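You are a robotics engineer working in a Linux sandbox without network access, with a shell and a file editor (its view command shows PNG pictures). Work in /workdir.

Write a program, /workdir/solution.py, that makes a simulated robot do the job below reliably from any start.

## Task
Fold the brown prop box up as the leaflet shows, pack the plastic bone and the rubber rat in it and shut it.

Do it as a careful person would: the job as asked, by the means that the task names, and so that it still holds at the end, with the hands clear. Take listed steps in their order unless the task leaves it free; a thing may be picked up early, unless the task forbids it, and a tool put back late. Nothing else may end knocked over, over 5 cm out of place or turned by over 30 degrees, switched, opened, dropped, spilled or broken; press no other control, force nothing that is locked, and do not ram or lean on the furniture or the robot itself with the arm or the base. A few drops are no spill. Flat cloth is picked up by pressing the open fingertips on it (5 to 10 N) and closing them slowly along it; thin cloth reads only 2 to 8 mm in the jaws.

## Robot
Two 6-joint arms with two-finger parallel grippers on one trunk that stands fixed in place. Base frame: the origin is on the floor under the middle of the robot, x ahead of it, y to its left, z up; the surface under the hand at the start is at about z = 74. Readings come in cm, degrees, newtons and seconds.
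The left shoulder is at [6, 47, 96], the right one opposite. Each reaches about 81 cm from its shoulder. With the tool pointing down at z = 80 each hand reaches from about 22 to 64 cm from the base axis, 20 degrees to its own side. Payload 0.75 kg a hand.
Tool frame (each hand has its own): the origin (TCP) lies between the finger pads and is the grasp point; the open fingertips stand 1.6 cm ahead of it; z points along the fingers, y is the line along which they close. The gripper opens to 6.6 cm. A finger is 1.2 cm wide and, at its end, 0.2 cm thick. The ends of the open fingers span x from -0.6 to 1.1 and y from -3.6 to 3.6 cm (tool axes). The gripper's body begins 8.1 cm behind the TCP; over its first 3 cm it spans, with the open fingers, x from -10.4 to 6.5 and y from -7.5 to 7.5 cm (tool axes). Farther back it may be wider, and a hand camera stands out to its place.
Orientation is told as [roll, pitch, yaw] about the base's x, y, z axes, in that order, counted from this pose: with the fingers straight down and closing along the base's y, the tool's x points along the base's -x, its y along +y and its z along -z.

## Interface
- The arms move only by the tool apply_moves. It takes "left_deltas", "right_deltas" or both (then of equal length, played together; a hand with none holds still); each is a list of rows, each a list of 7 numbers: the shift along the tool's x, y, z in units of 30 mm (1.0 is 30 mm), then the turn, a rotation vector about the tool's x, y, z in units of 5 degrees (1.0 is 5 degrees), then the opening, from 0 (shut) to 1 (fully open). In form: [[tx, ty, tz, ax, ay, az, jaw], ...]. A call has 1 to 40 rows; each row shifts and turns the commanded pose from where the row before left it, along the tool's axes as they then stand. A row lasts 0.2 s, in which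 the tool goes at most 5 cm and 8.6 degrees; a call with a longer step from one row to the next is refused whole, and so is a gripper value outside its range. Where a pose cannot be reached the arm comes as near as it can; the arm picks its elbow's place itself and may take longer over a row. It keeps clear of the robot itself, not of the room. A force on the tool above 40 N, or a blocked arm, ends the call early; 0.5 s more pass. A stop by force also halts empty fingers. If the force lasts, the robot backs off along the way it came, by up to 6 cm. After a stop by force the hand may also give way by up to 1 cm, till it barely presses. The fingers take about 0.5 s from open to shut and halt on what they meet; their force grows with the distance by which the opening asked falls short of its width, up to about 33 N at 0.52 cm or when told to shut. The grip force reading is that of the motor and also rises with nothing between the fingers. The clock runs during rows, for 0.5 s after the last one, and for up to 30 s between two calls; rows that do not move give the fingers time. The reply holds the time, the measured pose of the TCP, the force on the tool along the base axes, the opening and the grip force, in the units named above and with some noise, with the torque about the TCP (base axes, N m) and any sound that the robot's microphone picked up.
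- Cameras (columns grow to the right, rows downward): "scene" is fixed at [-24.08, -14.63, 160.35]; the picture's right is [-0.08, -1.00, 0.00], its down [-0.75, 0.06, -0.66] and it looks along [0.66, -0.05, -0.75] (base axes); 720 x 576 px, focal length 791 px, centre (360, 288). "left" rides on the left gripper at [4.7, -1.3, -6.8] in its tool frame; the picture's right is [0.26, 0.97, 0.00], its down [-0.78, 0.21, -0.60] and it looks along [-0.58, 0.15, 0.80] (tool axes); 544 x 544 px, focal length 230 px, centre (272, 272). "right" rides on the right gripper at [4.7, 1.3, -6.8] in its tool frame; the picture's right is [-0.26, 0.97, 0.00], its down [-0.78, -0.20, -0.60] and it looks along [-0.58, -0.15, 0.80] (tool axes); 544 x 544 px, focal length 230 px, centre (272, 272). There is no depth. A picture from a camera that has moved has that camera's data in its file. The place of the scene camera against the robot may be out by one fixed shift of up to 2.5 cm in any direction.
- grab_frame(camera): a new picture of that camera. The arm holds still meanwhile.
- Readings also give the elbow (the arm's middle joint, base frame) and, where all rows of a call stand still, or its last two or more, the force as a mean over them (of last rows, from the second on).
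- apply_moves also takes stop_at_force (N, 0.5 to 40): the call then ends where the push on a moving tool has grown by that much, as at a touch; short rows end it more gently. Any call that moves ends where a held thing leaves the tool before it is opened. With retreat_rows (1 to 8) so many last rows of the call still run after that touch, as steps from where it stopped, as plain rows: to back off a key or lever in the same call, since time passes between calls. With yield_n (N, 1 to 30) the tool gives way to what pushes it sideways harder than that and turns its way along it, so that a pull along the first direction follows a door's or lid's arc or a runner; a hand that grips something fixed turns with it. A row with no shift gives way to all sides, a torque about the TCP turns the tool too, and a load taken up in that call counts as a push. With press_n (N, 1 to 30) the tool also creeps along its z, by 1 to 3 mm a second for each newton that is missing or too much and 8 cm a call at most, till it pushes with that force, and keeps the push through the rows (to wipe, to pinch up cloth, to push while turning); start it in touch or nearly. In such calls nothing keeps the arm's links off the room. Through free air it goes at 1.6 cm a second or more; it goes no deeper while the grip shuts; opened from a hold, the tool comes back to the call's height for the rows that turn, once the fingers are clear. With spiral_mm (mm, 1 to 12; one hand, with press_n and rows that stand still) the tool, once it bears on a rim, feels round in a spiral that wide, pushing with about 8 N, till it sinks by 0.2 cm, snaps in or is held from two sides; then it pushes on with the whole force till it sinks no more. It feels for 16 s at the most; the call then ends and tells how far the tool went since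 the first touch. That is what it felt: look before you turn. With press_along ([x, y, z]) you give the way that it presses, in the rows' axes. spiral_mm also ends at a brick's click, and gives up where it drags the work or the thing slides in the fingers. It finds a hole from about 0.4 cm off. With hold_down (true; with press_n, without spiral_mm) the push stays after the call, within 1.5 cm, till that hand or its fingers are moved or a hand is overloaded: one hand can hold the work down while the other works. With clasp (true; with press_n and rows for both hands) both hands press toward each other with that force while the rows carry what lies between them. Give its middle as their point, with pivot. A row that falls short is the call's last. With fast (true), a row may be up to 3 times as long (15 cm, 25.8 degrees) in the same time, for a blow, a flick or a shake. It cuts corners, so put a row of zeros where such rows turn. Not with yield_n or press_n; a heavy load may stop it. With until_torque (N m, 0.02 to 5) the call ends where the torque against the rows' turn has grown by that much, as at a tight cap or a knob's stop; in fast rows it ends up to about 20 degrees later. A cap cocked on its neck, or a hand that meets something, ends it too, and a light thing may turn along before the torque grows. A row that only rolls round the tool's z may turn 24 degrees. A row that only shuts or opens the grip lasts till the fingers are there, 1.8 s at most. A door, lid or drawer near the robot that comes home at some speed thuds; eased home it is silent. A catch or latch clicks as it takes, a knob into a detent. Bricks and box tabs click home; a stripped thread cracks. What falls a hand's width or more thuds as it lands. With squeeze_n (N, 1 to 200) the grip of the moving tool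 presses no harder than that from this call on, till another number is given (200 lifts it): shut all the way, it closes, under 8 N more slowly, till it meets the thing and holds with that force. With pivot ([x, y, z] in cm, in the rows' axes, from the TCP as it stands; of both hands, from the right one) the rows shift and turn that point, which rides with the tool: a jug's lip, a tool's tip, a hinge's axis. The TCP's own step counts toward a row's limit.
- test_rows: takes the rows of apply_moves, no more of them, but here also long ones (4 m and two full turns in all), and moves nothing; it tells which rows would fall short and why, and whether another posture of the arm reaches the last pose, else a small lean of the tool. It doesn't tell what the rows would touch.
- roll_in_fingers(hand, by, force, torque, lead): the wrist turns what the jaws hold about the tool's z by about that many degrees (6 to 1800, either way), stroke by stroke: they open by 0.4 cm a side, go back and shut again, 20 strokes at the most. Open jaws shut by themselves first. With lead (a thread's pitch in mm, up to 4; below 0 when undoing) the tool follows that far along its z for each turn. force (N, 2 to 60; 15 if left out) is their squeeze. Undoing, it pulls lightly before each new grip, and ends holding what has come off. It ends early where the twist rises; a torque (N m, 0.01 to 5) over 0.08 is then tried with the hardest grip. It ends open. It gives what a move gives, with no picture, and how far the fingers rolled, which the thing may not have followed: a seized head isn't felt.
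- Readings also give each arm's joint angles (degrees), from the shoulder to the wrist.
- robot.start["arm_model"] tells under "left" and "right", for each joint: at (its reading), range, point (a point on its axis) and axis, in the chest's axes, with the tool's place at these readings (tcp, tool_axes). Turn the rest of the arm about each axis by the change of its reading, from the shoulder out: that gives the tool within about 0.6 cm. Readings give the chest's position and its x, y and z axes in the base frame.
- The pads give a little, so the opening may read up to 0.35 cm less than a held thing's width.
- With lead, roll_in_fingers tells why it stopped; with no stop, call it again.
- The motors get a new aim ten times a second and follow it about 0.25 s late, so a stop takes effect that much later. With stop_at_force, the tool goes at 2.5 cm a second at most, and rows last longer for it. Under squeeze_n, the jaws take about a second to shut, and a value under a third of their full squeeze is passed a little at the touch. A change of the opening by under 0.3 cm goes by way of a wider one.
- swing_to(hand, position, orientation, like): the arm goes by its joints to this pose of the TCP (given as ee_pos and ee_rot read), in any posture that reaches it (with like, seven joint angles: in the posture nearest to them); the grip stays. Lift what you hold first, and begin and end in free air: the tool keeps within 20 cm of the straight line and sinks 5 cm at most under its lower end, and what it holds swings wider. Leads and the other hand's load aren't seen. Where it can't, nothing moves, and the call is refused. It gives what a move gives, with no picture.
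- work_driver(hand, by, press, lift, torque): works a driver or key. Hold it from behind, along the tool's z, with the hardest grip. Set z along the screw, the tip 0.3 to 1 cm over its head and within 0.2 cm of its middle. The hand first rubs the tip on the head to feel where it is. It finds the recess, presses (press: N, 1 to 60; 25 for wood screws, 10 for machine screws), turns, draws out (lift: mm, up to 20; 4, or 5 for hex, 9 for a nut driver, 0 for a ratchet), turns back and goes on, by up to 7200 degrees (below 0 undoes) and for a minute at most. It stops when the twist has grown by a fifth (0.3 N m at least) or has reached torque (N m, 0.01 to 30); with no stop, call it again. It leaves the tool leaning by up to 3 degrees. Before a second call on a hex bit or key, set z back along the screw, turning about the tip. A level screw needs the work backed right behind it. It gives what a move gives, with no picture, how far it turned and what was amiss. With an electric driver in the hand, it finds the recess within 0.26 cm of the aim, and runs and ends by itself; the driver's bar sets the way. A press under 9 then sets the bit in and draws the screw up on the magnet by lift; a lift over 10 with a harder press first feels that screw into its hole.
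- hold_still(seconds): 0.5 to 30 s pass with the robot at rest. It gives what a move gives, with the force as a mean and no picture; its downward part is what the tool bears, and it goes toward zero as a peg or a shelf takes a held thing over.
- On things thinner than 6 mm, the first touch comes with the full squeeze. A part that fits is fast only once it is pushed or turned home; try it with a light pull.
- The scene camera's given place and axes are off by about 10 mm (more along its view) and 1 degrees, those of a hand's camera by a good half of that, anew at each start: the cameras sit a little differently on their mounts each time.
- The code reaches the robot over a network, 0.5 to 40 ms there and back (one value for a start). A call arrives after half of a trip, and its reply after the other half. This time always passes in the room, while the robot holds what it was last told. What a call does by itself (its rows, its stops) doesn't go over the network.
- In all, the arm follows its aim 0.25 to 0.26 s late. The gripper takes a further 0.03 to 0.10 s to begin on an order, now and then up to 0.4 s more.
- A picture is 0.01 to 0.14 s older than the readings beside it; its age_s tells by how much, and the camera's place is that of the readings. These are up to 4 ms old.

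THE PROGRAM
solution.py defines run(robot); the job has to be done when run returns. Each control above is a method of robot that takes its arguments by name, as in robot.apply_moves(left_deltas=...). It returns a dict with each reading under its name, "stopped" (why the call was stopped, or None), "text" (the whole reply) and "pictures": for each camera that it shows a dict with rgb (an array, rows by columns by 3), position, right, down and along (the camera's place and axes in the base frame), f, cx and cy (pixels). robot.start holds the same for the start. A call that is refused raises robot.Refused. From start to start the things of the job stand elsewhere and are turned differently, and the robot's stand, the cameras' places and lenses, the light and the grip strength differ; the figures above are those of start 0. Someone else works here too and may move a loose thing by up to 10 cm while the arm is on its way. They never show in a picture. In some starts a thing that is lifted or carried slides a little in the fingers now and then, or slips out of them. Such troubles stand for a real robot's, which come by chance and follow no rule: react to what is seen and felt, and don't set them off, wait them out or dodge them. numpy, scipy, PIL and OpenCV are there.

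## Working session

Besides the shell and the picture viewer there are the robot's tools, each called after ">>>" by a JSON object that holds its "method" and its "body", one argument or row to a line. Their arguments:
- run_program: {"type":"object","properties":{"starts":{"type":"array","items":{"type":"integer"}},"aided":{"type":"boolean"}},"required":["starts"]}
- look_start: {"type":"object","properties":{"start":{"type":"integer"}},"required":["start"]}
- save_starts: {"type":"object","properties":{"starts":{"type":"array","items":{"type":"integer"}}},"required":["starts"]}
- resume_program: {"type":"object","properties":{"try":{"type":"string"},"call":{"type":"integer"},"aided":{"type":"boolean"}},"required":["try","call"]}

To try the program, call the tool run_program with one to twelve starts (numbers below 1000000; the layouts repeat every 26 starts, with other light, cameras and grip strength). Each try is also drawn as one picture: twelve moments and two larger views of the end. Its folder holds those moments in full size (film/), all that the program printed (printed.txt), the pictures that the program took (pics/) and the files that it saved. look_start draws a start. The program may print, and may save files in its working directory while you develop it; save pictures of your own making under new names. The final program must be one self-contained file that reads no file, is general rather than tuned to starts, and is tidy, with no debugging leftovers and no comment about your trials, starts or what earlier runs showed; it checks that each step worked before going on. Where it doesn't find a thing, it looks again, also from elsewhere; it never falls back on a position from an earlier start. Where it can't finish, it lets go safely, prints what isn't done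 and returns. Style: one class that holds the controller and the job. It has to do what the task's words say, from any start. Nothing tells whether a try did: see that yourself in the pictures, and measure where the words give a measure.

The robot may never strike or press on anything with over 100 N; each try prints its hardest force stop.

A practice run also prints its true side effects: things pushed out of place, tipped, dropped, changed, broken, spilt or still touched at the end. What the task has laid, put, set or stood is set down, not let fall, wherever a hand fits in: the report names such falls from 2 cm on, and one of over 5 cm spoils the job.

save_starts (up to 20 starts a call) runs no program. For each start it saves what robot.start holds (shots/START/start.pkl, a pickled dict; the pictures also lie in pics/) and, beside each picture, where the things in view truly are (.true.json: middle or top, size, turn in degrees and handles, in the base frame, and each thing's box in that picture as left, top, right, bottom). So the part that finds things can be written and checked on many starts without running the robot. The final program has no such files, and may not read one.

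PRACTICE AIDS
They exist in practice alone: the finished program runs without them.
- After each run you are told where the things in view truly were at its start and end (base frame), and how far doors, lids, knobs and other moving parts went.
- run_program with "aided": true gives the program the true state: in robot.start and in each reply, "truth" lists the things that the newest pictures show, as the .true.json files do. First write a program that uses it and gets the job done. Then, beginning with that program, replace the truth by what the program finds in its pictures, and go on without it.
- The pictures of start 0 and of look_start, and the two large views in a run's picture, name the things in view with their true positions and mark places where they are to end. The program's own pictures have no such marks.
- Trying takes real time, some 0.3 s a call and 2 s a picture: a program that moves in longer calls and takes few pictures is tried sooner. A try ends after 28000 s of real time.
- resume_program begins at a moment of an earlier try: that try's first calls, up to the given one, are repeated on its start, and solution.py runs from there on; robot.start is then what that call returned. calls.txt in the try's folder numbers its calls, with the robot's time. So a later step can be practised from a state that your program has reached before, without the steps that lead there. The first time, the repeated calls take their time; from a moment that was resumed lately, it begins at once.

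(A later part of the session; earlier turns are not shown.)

```bash
cd /workdir; python3 - <<'E'
import re,glob,collections
S=collections.defaultdict(list)
for f in sorted(glob.glob('runs/077_start*/log.txt')):
    for l in open(f):
        m=re.search(r'TRIAL (\w+) (\d) \(([^)]*)\) (\S+)',l)
        if m:
            v=[float(x) for x in m[3].split(',')]
            S[int(m[2])].append((v[3]>8,m[1],f.split('start')[1].split('/')[0]))
for k in sorted(S): print(k,sum(x[0] for x in S[k]),len(S[k]),[x[1]+x[2] for x in S[k] if not x[0]])
E
cat fin/e_steps.py
```

```text
0 17 23 ['ls29', 'ls31', 'rs48', 'ls48', 'llw48', 'ls9']
1 11 24 ['llw23', 'ls29', 'llw29', 'ls31', 'llw31', 'rs37', 'ls37', 'llw37', 'ls48', 'llw48', 'ls51', 'ls9', 'llw9']
2 10 24 ['rs23', 'rs29', 'ls29', 'rs31', 'ls31', 'llw31', 'rs36', 'rs37', 'ls37', 'rs48', 'ls48', 'llw48', 'rs9', 'ls9']
3 16 24 ['ls23', 'ls29', 'ls31', 'ls37', 'rs48', 'ls48', 'llw48', 'ls9']
4 20 24 ['rs23', 'rs29', 'rs31', 'llw48']
5 23 24 ['llw9']
6 16 24 ['ls23', 'rs29', 'ls29', 'rs31', 'ls37', 'rs48', 'ls48', 'rs51']


# ---------------------------------------------------------------- how each fold is made

@dataclass
class Flap:
    """Folding with one hand: a fingertip holds the card down inside the crease while the other works the panel."""
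    hinge: np.ndarray
    out: np.ndarray
    length: float
    along: np.ndarray
    slant: float
    corner: int

    def way(self, inside, z, roll, width, jaw=None, press=0, rows=1, inward=0):
        """The inner fingertip at (inside, z) from the crease, the outer one `width` from it and `roll` higher."""
        closing = self.out * cos(roll) + UP * sin(roll)
        fingers = (self.out * sin(roll) - UP * cos(roll)) * cos(self.slant) + self.along * sin(self.slant)
        tool = aim(fingers, -self.corner * np.sign(cross(closing, fingers) @ self.along) * closing)
        return Way(self.hinge + self.out * inside + UP * z + closing * width / 2, tool,
                   np.clip(width if jaw is None else jaw, 0, OPEN), -press * UP - inward * self.out, rows, (1.1 if self.corner > 0 else -.6, 0, 1.7))

    def toed(self, angle):
        """Turned so that the outer fingertip meets the panel's edge with its low corner first."""
        return replace(self, out=self.out * cos(angle) - self.along * sin(angle), along=self.along * cos(angle) + self.out * sin(angle))

    def span(self, inside, roll, angle):
        """The opening at which the outer finger meets the panel's free edge."""
        return (self.length * polar(angle) - [inside, HALF_CARD]) @ polar(roll)

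    def gap(self, inside, roll, angle):
        """The opening at which the outer finger meets the panel anywhere."""
        face = np.linspace(0, self.length)[:, None] * polar(angle) + HALF_CARD * polar(angle - 90) - [inside, .1]
        height = face @ polar(roll + 90)
        return np.clip((face @ polar(roll) - .06 * height)[height > min(0, height.max() - .01)].max(), .3, OPEN)

    def outlooks(self):
        return [self.way(inside, 9, 0, OPEN) for inside in (-1.5, 2)]

    def side_looks(self):
        """Poses from which even a slight rise of the panel shows."""
        return [self.way(inside, 8, roll, OPEN).shifted(aside * self.along) for inside in (3, 6, 9) for roll in (0, -15) for aside in (0, -5, 5)]


# The two sweeps of an ear: the inner fingertip's distance and bearing from the corner, by how much the
# jaws lead the ear at some of its angles, the slants that serve, and the ear's first and last angle
EAR_SWEEPS = ((4.8, 170, ((0, 70), (25, 8)), (0, 10, -10, 20), (-14, 74)),
              (4.6, 242, ((33, 60, 100, 145), (22, 32, 25, 5)), (20, 10, 27), (33, 150)))
EAR_CARD = {name: np.vstack([surface_samples(name, .2) + z * UP for z in (-HALF_CARD, HALF_CARD)]) for name in NAMES if 'ear' in name}


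@dataclass
class Ear:
    """Turning an ear in: one fingertip holds the base down and the other sweeps round it."""
    name: str
    sweep: tuple
    slant: float
    flip: int
    wall: float = 85

    def way(self, angle, z=.2, press=0, rows=1, wider=0):
        distance, bearing, lead = self.sweep[:3]
        mirror = vec(1 if 'left' in self.name else -1, 1 if 'front' in self.name else -1, 1)
        anchor = mirror * vec(*(distance * polar(bearing) + [8.15, 8.33]), 0)
        card, width = panel_point(self.name, EAR_CARD[self.name], {self.name: angle, PANELS[self.name][0]: self.wall}), 5
        for _ in range(2):
            roll = max(4.5, np.degrees(.25 / max(width, 2)))
            closing, side, up = (about(2, angle + np.interp(angle, *lead)) @ about(1, -roll) @ about(0, -self.slant)).T * mirror
            foot = anchor + .6 * abs(side[2]) * UP
            sideways, outward, height = np.array([side, closing, up]) @ (card - foot - .3 * UP).T
            width = (outward - .07 * height - 4 * np.max([0 * height, -height, abs(sideways) - .6 - .39 * height], 0)).max()
        width = np.clip(width + wider, 0, OPEN)
        return Way(foot + z * UP + closing * width / 2, aim(-up, self.flip * closing), width, -press * UP, rows)

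    def astride(self, angle, z):
        """Above the start of a sweep, moved out so that the outer finger is well clear of the ear."""
        way = self.way(angle, z, wider=OPEN)
        return way.shifted(self.flip * way.R[:, 1] * np.clip(self.way(angle).jaw + 1.3 - OPEN, 0, None))

    def outlooks(self):
        return [self.way(angle, 9.5, wider=OPEN) for angle in (self.sweep[-1][0], 70)]


@dataclass
class Across:
    """Poses for work across the box, given by y and z; the hand rolls about the box's x axis."""
    x: float = 0
    flip: int = -1
    slant: float = 0

    def between(self, point, roll, width=0, jaw=None, push=(0, 0), rows=1):
        """By the point between the fingertips."""
        up = vec(-sin(self.slant), *(cos(self.slant) * polar(90 - roll)))
        return Way(vec(self.x, *point), aim(-up, self.flip * vec(0, *polar(180 - roll))),
                   np.clip(width if jaw is None else jaw, 0, OPEN), vec(0, *push), rows)

    def front(self, point, roll, width=0, *more, **named):
        """By the fingertip on the front wall's side."""
        return self.between(point + width / 2 * polar(180 - roll), roll, width, *more, **named)

    # The front wall, in three pieces: the wall itself, its narrow top, and the inner wall

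    def front_outlooks(self, *_):
        return [self.between((y, z), roll, OPEN) for y, z, roll in ((20.5, 11, 35), (18, 12, 35), (17, 12.5, 45))]

    def under_inner_wall(self, angle, radius=3.9):
        roll, hinge = np.interp(angle, [45, 95], [46, 56]), vec(13.56, HALF_CARD) + HALF_CARD * polar(angle - 90)
        point = hinge + (5.2 * polar(angle) - (5.2 - radius) * polar(90 - roll) if angle < 90 - roll else radius * polar(angle))
        point += max(0, .2 - point[1]) / cos(roll) * polar(90 - roll)
        push = 12 / radius * min(1, angle / 15) * polar(angle + 90) - [0, 2 * (angle < 12)]
        return self.front(point, roll, np.interp(angle, [45, 80], [2.5, 3.5]), push=push, rows=2)

    def round_inner_wall(self, wall, top, width, out=0, lift=0, rows=2):
        roll = max(-5, 85 - top - wall)
        point = vec(8.67, HALF_CARD) + 5.1 * polar(wall) + (2.8 + out) * polar(90 - roll)
        return self.between(point, roll, width, push=lift * polar(wall + 90), rows=rows)

    def under_front_wall(self, wall, off=0):
        point = vec(8.67, HALF_CARD) + (.3 + off) * polar(wall - 90) + 4 * polar(wall)
        return self.front(np.maximum(point, .4), 50, push=3 * (off == 0) * polar(wall + 90), rows=2)

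    def rolling_in(self, stage, off=0):
        """One finger behind the front wall, the other turning the inner wall down into the tray."""
        wall, top, inner, depth, roll, *push = (np.interp(stage, range(len(ROLLING)), column) for column in ROLLING.T)
        total, width = wall + top + inner, 4.3
        point = panel_point('inner wall', (0, 14.24 + depth, -HALF_CARD), {'front wall': wall, 'wall top': top, 'inner wall': inner})[1:]
        point += (off + np.interp(total, [100, 150, 200], [.2, .15, 0])) * polar(total - 90)
        if stage >= 3:
            foot = vec(8.67, HALF_CARD) + HALF_CARD * polar(wall - 90) - point
            to_face = np.linalg.solve(np.array([polar(-roll), polar(wall)]).T, foot)[0]
            width = max(to_face, (foot + 4.9 * polar(wall)) @ (polar(-roll) - .07 * polar(90 - roll)), .9)
        return self.between(point + width / 2 * polar(-roll), roll, width, push=push)

    def on_wall_top(self, z, out=0, press=0, rows=1):
        """The fingertips as a notch on the front wall's outer edge; the jaws are set to give way by the press."""
        return self.between(vec(8.82 + out, z) - .55 * polar(48), 48, 1.1, 1.1 - press / 55, (0, -press), rows)

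    # The back wall, the lid and its flap

    def round_lid_flap(self, rise, flap, width, out=0, lift=0, rows=2):
        """Round the flap; with `lift` the hand also pulls the lid taut, so that only the back wall's crease bends."""
        flap -= .15 * rise
        point = lid_point(.9 * rise, .1 * rise, 16.29) + (1.5 + out) * polar(180 - rise - flap)
        return self.between(point, rise + flap - 90, width, push=lift * (polar(90 - rise) + 5 * polar(180 - rise)), rows=rows)

    def flap_outlooks(self, rise, flap):
        return [self.round_lid_flap(rise, flap, OPEN, out) for out in (10, 8)]

    def lid_outlooks(self):
        return [self.between((y, z), roll, OPEN) for y, z, roll in ((-14, 22, -30), (-20, 24, -35), (-28, 25, -40))]

    def behind_lid(self, wall, lid, along, roll, width=0, push=1.5, off=.2, rows=2):
        point = lid_point(wall, lid, along) + off * polar(270 - wall - lid) + (width / 2 + .1) * polar(-roll)
        return self.between(point, roll, width, push=push * polar(90 - wall - lid), rows=rows)

    def tucking(self, slope, y, push, below=2.3):
        """The front finger at y, `below` the flap's crease; the rear one on the lid, which stands at this slope."""
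        point = vec(y, 5.05 + 16.29 * sin(slope) - below)
        roll = min(np.arange(-50, 30, .25), key=lambda r: abs((point + 6.69 * polar(180 - r) + [8.9, -5.05]) @ polar(90 + slope) - .2))
        return self.front(point, roll, OPEN, push=push, rows=3)

    def closing(self, wall, lid, flap):
        """The poses that swing the lid over, hook its flap in and lead it down, in groups."""
        along = 11 + 2.2 * cos(flap) / sin(flap)
        rising = zip(np.linspace(wall, 87, 5), lid + vec(0, 2, 5, 8, 11), np.linspace(13, 14.4, 5))
        return [[self.behind_lid(*place, -65, push=1.5 * (i > 0)) for i, place in enumerate(rising)],
                [self.behind_lid(88, max(35, lid + 20), 13, -58)],
                [self.behind_lid(88, 47, along, -56), self.behind_lid(88, 47, along, -56, OPEN, rows=6)],
                [self.behind_lid(87, 55, along, -18, OPEN)],
                [self.tucking(32, 5.4, (-1, -1)), self.tucking(25, 6.3, (-1.5, -1))],
                [self.tucking(19, 6.9, (-2, -1)), self.tucking(15, 7.1, (-2, -1))],
                [self.tucking(12, 7.3, (-2, -2)), self.tucking(9, 7.6, (-1, -2), 2)]]

    def on_lid(self, z, press=0, rows=4):
        return self.between((5.6, z), -14, OPEN, push=(0, -press), rows=rows)

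    def over_lid(self):
        return self.between((5, 20), -14, OPEN)


# the panel's angle, the hand's roll and its press
WALL_BENDING = ((85, 5, 14), (100, 25, 14), (120, 36, 16), (140, 36, 18), (153, 32, 20))
WING_BENDING = ((85, 8, 12), (100, 26, 13), (125, 36, 14), (150, 35, 15), (168, 22, 16))
# The hand's roll, the jaws' bite, and the push downward and towards the crease, as a panel's edge is pinched
PINCHING = ((0, .3, 21, 0), (.4, .6, 21, 1), (.8, .9, 21, 2), (1.2, 1.2, 22, 3), (1.8, 1.5, 23, 3), (2.6, 1.7, 24, 4), (3.6, 1.8, 25, 5), (5, 1.8, 26, 6))
DIPS = (-1, -1.8, 0, -2.8, -1, 1, -1.8)     # changes of the hand's roll, tried in turn where a panel's edge is not caught
# The inner wall's angle and the finger's distance from the crease: close in and sliding outward, it bends the top crease alone
TOP_BENDING = ((46, 2), (60, 2.1), (75, 2.4), (90, 2.7), (105, 3), (118, 3.3))
# Back wall, lid and flap (angle, spread) with the lid shut, ajar, upright and fallen back
LID_POSTURES = (((88, 2), (92, 5), (86, 3)), ((80, 8), (70, 12), (70, 35)), ((45, 14), (55, 14), (60, 35)), ((25, 10), (20, 12), (60, 35)))
# front wall, wall top, inner wall; the finger's place on the inner wall; the hand's roll; its push along y and z
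ROLLING = np.array([(42, 52, 1, 2.6, 48, 0, 0), (52, 62, 3, 2.6, 50, -1, -1), (62, 70, 5, 2.6, 52, -2, -1.5),
                    (74, 72, 5, 2.6, 54, -4, -1), (81, 77, 5, 2.7, 48, -4, -2.5), (83, 88, 7, 2.8, 38, -3, -4),
                    (85, 93, 14, 3.1, 28, -3, -5), (89, 96, 30, 3.3, 19, -3, -6), (90, 97, 46, 4, 12, -3, -5)])


def lid_point(wall, lid, along):
    return vec(-8.65, HALF_CARD) + 4.9 * polar(180 - wall) + along * polar(180 - wall - lid)


# ---------------------------------------------------------------- the steps, and what room each needs

class Role:
    """The ways in which one hand can do its part of a step; each option is (means, key poses, merit)."""

    def __init__(self, hand, options, reach=57):
        self.hand, self.reach = hand, reach
        self.means, groups, self.merits = zip(*options)
        self.ways = [way for group in groups for way in group]
        self.starts = np.cumsum([0] + [len(group) for group in groups[:-1]])
        self.tcps, self.tools = np.array([w.tcp for w in self.ways]), np.array([w.R for w in self.ways])


class Step:
    """The hands' roles, the folds made before, and the points of the blank that need the table under them."""

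    def __init__(self, roles, folds, support=()):
        self.roles, self.support = roles, np.array([(x, y) for x in (-6.5, 6.5) for y in (-7, 7)] + list(support))
        card = box_points(fold_vector(folds))[:, :2]
        self.outline = np.array([panel_point(name, (*corner, 0), folds) for name in NAMES for corner in PANELS[name][3]])
        low = [centre[:2] + radius * polar(a) for role in roles for way in role.ways
               for centre, radius in zip(*hand_balls(way.tcp, way.R, way.jaw)) if centre[2] - radius < 3.2 for a in range(0, 360, 60)]
        self.footprint, self.zone = cKDTree(card), cKDTree(np.vstack([card] + low))


def clearance(way, obstacles):
    """How far a hand, but for its fingertips, stays from the points in a tree."""
    centres, radii = hand_balls(way.tcp, way.R, way.jaw)
    return (obstacles.query(centres)[0] - radii).min()


def raised_card(folds):
    points = box_points(folds)
    return np.vstack([points[points[:, 2] > 1], 99 * UP])


def flap_role(hinge, out, length, slants, rolls=(-4, 12, 28, 42)):
    flaps = [Flap(vec(*hinge, 0), vec(*out, 0), length, side * vec(out[1], out[0], 0), slant, corner)
             for side in (1, -1) for slant in slants for corner in (1, -1)]
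    return Role('right', [(f, [f.way(-1, .3, roll, 6) for roll in rolls] + [f.way(-4, .3, 0, 6), f.way(-2, 9, 0, 6)],
                           .15 * f.corner - .02 * f.slant) for f in flaps], 54)


def ear_role(name, sweep):
    ears = [Ear(name, sweep, slant, flip) for slant in sweep[3] for flip in (1, -1)]
    return Role('right', [(e, e.outlooks()[:1] + [e.way(a) for a in np.linspace(*sweep[-1], 4)], -.2 * sweep[3].index(e.slant))
                          for e in ears])


def holder_role(hand, point, tilts, azimuths, others, folds):
    """Shut fingertips that hold the blank down at a point, clear of the card and of the other hand's poses."""
    card, options = cKDTree(raised_card(fold_vector(folds))), []
    for tilt, azimuth, yaw in product(tilts, azimuths, range(0, 360, 30)):
        tool = aim(lean(azimuth, tilt), vec(*polar(yaw), 0))
        way = Way(vec(*point), tool, 0, tip=(.25 - .6 * np.clip(8 * tool[2, 0], -1, 1), 0, 1.68))
        room = min(gap_between([way], others) - 1.5, clearance(way, card) - .5)
        if room > 0:
            options.append((way, [way, way.raised(10)], .3 * min(room, 2) - .01 * tilt))
    return Role(hand, sorted(options, key=lambda option: -option[2])[:30])


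def grasp_role(hand):
    """Grasps of a thing that lies along the x axis."""
    options = []
    for roll, slant in product(range(-24, 25, 12), range(-50, 51, 10)):
        way = Way(vec(0, 0, .3 + 1.2 * abs(sin(roll)) + .6 * abs(sin(slant))), about(0, roll) @ about(1, slant) @ DOWN, 5.6)
        options.append((way, [way, way.raised(9)], -.002 * roll ** 2 - .02 * abs(slant)))
    return Role(hand, options, 59.5)


def wall_pinches(folds):
    """Poses with the fingers on either side of a raised side wall."""
    ways = []
    for (name, x), y, slant, flip in product((('left side', 1), ('right side', -1)), (-2, 2), range(-30, 31, 15), (1, -1)):
        angle = folds[INDEX[name]]
        up = vec(x * cos(angle), 0, sin(angle))
        if angle > 60:
            ways.append(Way(vec(8.15 * x, y, HALF_CARD) + 2.8 * up, aim(vec(0, sin(slant), 0) - cos(slant) * up, vec(flip, 0, 0)), 4))
    return ways


def blank_presses():
    """Poses with both open fingertips on the flat blank."""
    return [Way(vec(0, y, .2), about(2, yaw) @ about(1, slant) @ DOWN, tip=(.25 + .85 * np.sign(slant), 0, 1.68))
            for y, yaw, slant in product((0, -4.5, 5, -21), range(0, 360, 30), range(-28, 29, 14))]


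def tray_margin(pose):
    """How far a thing in the tray is from where the lid's wings and flap come down."""
    x, y = item_points(pose).T
    return min((4.7 - abs(x)).min(), (y + 6).min(), (3.6 - y).min())


def plan_steps():
    """All steps in their order."""
    steps, folds, left = {}, {}, Across()

    def add(name, roles, result, support=()):
        steps[name] = Step(roles, dict(folds), support)
        folds.update(result)

    for name, x in (('right side', -1), ('left side', 1)):
        add(name, [flap_role((8.15 * x, 0), (x, 0), 4.9, (10, 16))], {name: 85}, [(13 * x, 0)])
    for name in ('left front ear', 'right front ear', 'left back ear', 'right back ear'):
        add(name, [ear_role(name, sweep) for sweep in EAR_SWEEPS], {name: 78})
    add('inner wall', [flap_role((0, 13.56), (0, 1), 5.22, (12, 17), (-4, 12, 28))], {}, [(0, 19.5)])

    lifter = Across(-3)
    lifting = [lifter.front((21, 3), 46, 2.5), lifter.front((22, 9), 46, 2.5), lifter.under_inner_wall(5),
               *(lifter.under_inner_wall(*place) for place in TOP_BENDING[::2])]
    add('wall top', [Role('left', [(lifter, lifting, 0)]),
                     holder_role('right', (0, 10.8, .2), (30, 36), (75, 90, 105), lifting, folds)], {'wall top': 52}, [(-3, 20.5)])
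    rolling = [left.round_inner_wall(0, 52, 3.2, 8), left.round_inner_wall(0, 52, 3.2), left.round_inner_wall(35, 52, 0),
               left.under_front_wall(15), left.under_front_wall(88), left.front((8.8, .2), 2, 3.3)]
    rolling += [left.rolling_in(stage) for stage in (0, 3, 6, 8)]
    add('front wall', [Role('left', [(left, rolling, 0)], 59),
                       holder_role('right', (0, -5, .2), (15, 22, 28), range(0, 181, 30), rolling, folds)],
        {'front wall': 90, 'wall top': 90, 'inner wall': 90}, [(0, 13)])
    pressing = [Way(vec(0, 7.95, 5.3), aim(lean(60, tilt), vec(flip, 0, 0)), 0) for tilt in (18, 10) for flip in (1, -1)]
    add('wall rim', [Role('right', [(way, [way, way.raised(7)], -.1 * (i // 2)) for i, way in enumerate(pressing)])], {})

    for name, x in (('left lid wing', 1), ('right lid wing', -1)):
        add(name, [flap_role((7.7 * x, -23.3), (x, 0), 3.98, (12, 18))], {name: 95}, [(12 * x, -23.3), (0, -28)])
    add('lid flap', [flap_role((0, -29.84), (0, -1), 4.05, (12, 18))], {'lid flap': 70}, [(0, -34.5)])

    hands = [Across(0, flip, slant) for flip in (1, -1) for slant in (0, 10)]
    raising = Role('right', [(a, [a.round_lid_flap(rise, 70, 0) for rise in (0, 30, 60, 80)]
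                              + [a.round_lid_flap(rise, 70, 3.5, 7) for rise in (0, 40)], -.02 * a.slant) for a in hands], 59)
    add('back wall', [raising, holder_role('left', (-1, 2.2, .2), (25, 31, 37), (-85, -70, -55, -40), raising.ways[:2], folds)],
        {'back wall': 28})
    holding = [Across(-5).on_wall_top(5.2), Across(-5).on_wall_top(11, 4)]
    hands = [Across(2.5, -1, slant) for slant in (10, 5)]
    shutting = [(a, [a.between((-35, 20), -45), a.behind_lid(28, 0, 14, -65, off=4), a.on_lid(5.6)]
                 + [group[-1] for group in a.closing(28, 0, 70)], .03 * a.slant) for a in hands]
    add('lid', [Role('right', shutting, 59), Role('left', [(Across(-5), holding, 0)])], {})
    return steps
```

```bash
cd /workdir; for s in 9 29; do echo == $s; awk '/TRIAL/{n=NR} {a[NR]=$0} END{for(i=n+1;i<=NR;i++)print a[i]}' runs/077_start$s/log.txt | cut -c1-230 | head -70; done
```

```text
== 9
#282  stroke 0 sq15 (0,-1) 12 1 peak None
#284   look r ok 97:0.98 (34,-30,40)e(0.4,0.3,-0.7) llw=6~2/4
#286   look r ok 83:0.90 (34,-30,40)e(0.3,0.3,-0.6) 
#292  stroke 5 sq15 (0,-1) 12 1 peak 59
#294   look r ok 91:0.95 (32,-31,41)e(0.4,0.4,-1.2) llw=23~1/23
#296   look r ok 85:0.92 (32,-31,41)e(0.4,0.3,-1.1) 
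#296  drag (32,-31,41) -> (36,-28,42)
#298   look r ok 95:0.89 (32,-32,41)e(0.2,0.0,-0.6) 
#302   ! stopped in row 8 (right): F at 40 N  (3.6,0.0,0.2)
#303   ! stopped in row 2 (right): F at 40 N  (3.7,0.0,0.2)
#304   ! stopped in row 2 (right): F at 40 N  (4.4,0.0,0.2)
#307   look r ok 87:0.91 (36,-28,41)e(0.0,0.0,0.1) 
#309   look r ok 81:0.88 (36,-28,41)e(0.0,0.0,0.1) 
#311     r (9.7,-23.4,1.3) e(0.3,0.0,0.1) r(0.1,-0.4,0.0) j6.5 w6.6 F(5,-2,4) llw=23 B(-0.1,0.0,-0.1)
#313     r (9.1,-23.2,0.0) e(0.0,0.0,-0.2) r(0.1,0.1,0.5) j6.5 w6.5 F(18,-10,23)  B(-0.1,0.0,-0.1)
#315     r (7.7,-23.1,0.2) e(-0.9,0.1,-0.3) r(0.8,1.3,-0.3) j3.7 w5.2 F(21,-6,14) llw=30 B(-0.6,0.2,-0.1)
#317     r (7.1,-23.1,1.3) e(-0.3,0.2,-0.3) r(-1.6,1.6,1.9) j2.6 w3.5 F(8,5,28) llw=65 B(-1.6,0.3,-0.1)
#319     r (6.7,-23.1,0.7) e(0.2,0.2,0.0) r(0.0,0.1,0.5) j1.3 w1.6 F(3,-1,23) llw=31 B(-1.6,0.3,-0.1)
#322     r (8.5,-23.2,7.2) e(0.0,0.1,0.2) r(0.4,0.0,-0.1) j5.0 w5.0 F(-4,2,-9) llw=15 B(-1.8,0.4,-0.1)
#322  stroke 22 sq15 (0,-1) 12 1 peak 125
#324   look r ok 76:0.87 (34,-29,39)e(0.6,0.5,-1.5) llw=21~2/15
#326     r (9.5,-23.5,1.2) e(0.1,-0.1,0.0) r(0.2,-0.2,-0.1) j6.5 w6.6 F(6,-1,5)  B(-0.7,0.0,1.5)
#328     r (9.1,-23.1,0.0) e(0.0,0.1,-0.2) r(-0.1,0.3,0.8) j6.5 w6.6 F(6,-3,23)  B(-0.7,0.0,1.5)
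#330     r (7.7,-23.0,0.2) e(-0.9,0.2,-0.3) r(1.0,1.7,0.0) j3.7 w5.2 F(20,-7,13) llw=21 B(-1.3,0.2,0.5)
#332     r (7.0,-23.0,1.4) e(-0.5,0.3,-0.2) r(-1.3,1.8,1.6) j2.7 w3.7 F(6,6,30) llw=57 B(-2.2,0.3,0.5)
#334     r (6.4,-23.1,0.5) e(-0.2,0.3,-0.2) r(0.0,0.6,0.5) j1.4 w1.1 F(0,2,22) llw=24 B(-2.0,0.3,0.5)
#337     r (8.5,-23.0,7.2) e(0.0,0.2,0.2) r(0.3,-0.1,-0.1) j5.1 w5.1 F(-4,2,-8) llw=15 B(-2.3,0.4,0.5)
#337  stroke 21 sq15 (0,-1) 12 1 peak 125
#339   look r ok 77:0.89 (33,-29,39)e(0.7,0.6,-1.5) llw=22~2/15
== 29
#286  stroke 0 sq15 (0,1) 12 -1 peak None
#288   look r ok 103:0.91 (32,-24,23)e(-0.9,0.3,0.2) llw=2~2/1
#290   look r ok 91:0.90 (32,-24,23)e(-0.9,0.2,0.1) 
#290  drag (32,-24,23) -> (36,-24,24)
#292   look r ok 143:0.94 (32,-24,23)e(-0.8,0.2,0.1) 
#299   look r ok 92:0.88 (36,-24,22)e(-0.9,0.1,0.1) 
#301   look r ok 94:0.91 (36,-24,22)e(-0.8,0.2,0.3) 
#306  stroke 1 sq15 (0,1) 12 -1 peak None
#308   look r ok 99:0.93 (35,-24,22)e(-0.1,0.4,-0.5) llw=6~2/2
#310   look r ok 81:0.81 92:0.92 (34,-24,22)e(-0.4,0.3,-0.3) 
#315  stroke 3 sq15 (0,1) 12 -1 peak None
#317   look r ok 104:0.95 (32,-24,21)e(-0.3,0.4,-0.9) llw=10~2/10
#319   look r ok 93:0.92 (32,-24,21)e(-0.5,0.4,-0.7) 
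#325  stroke 9 sq15 (0,1) 12 -1 peak 59
#327   look r ok 80:0.94 (31,-25,21)e(-0.4,0.3,-0.3) llw=19~4/22
#329   look r ok 89:0.89 (30,-25,21)e(-0.5,0.3,-0.1) 
#329  drag (30,-25,21) -> (36,-6,12)
#331   look r ok 144:0.95 (30,-25,21)e(-0.7,0.2,0.3) 
#338   look r ok 103:0.89 (36,-7,16)e(-0.9,0.2,0.3) 
#340   look r ok 159:0.94 (36,-8,16)e(-0.8,0.1,0.3) 
```

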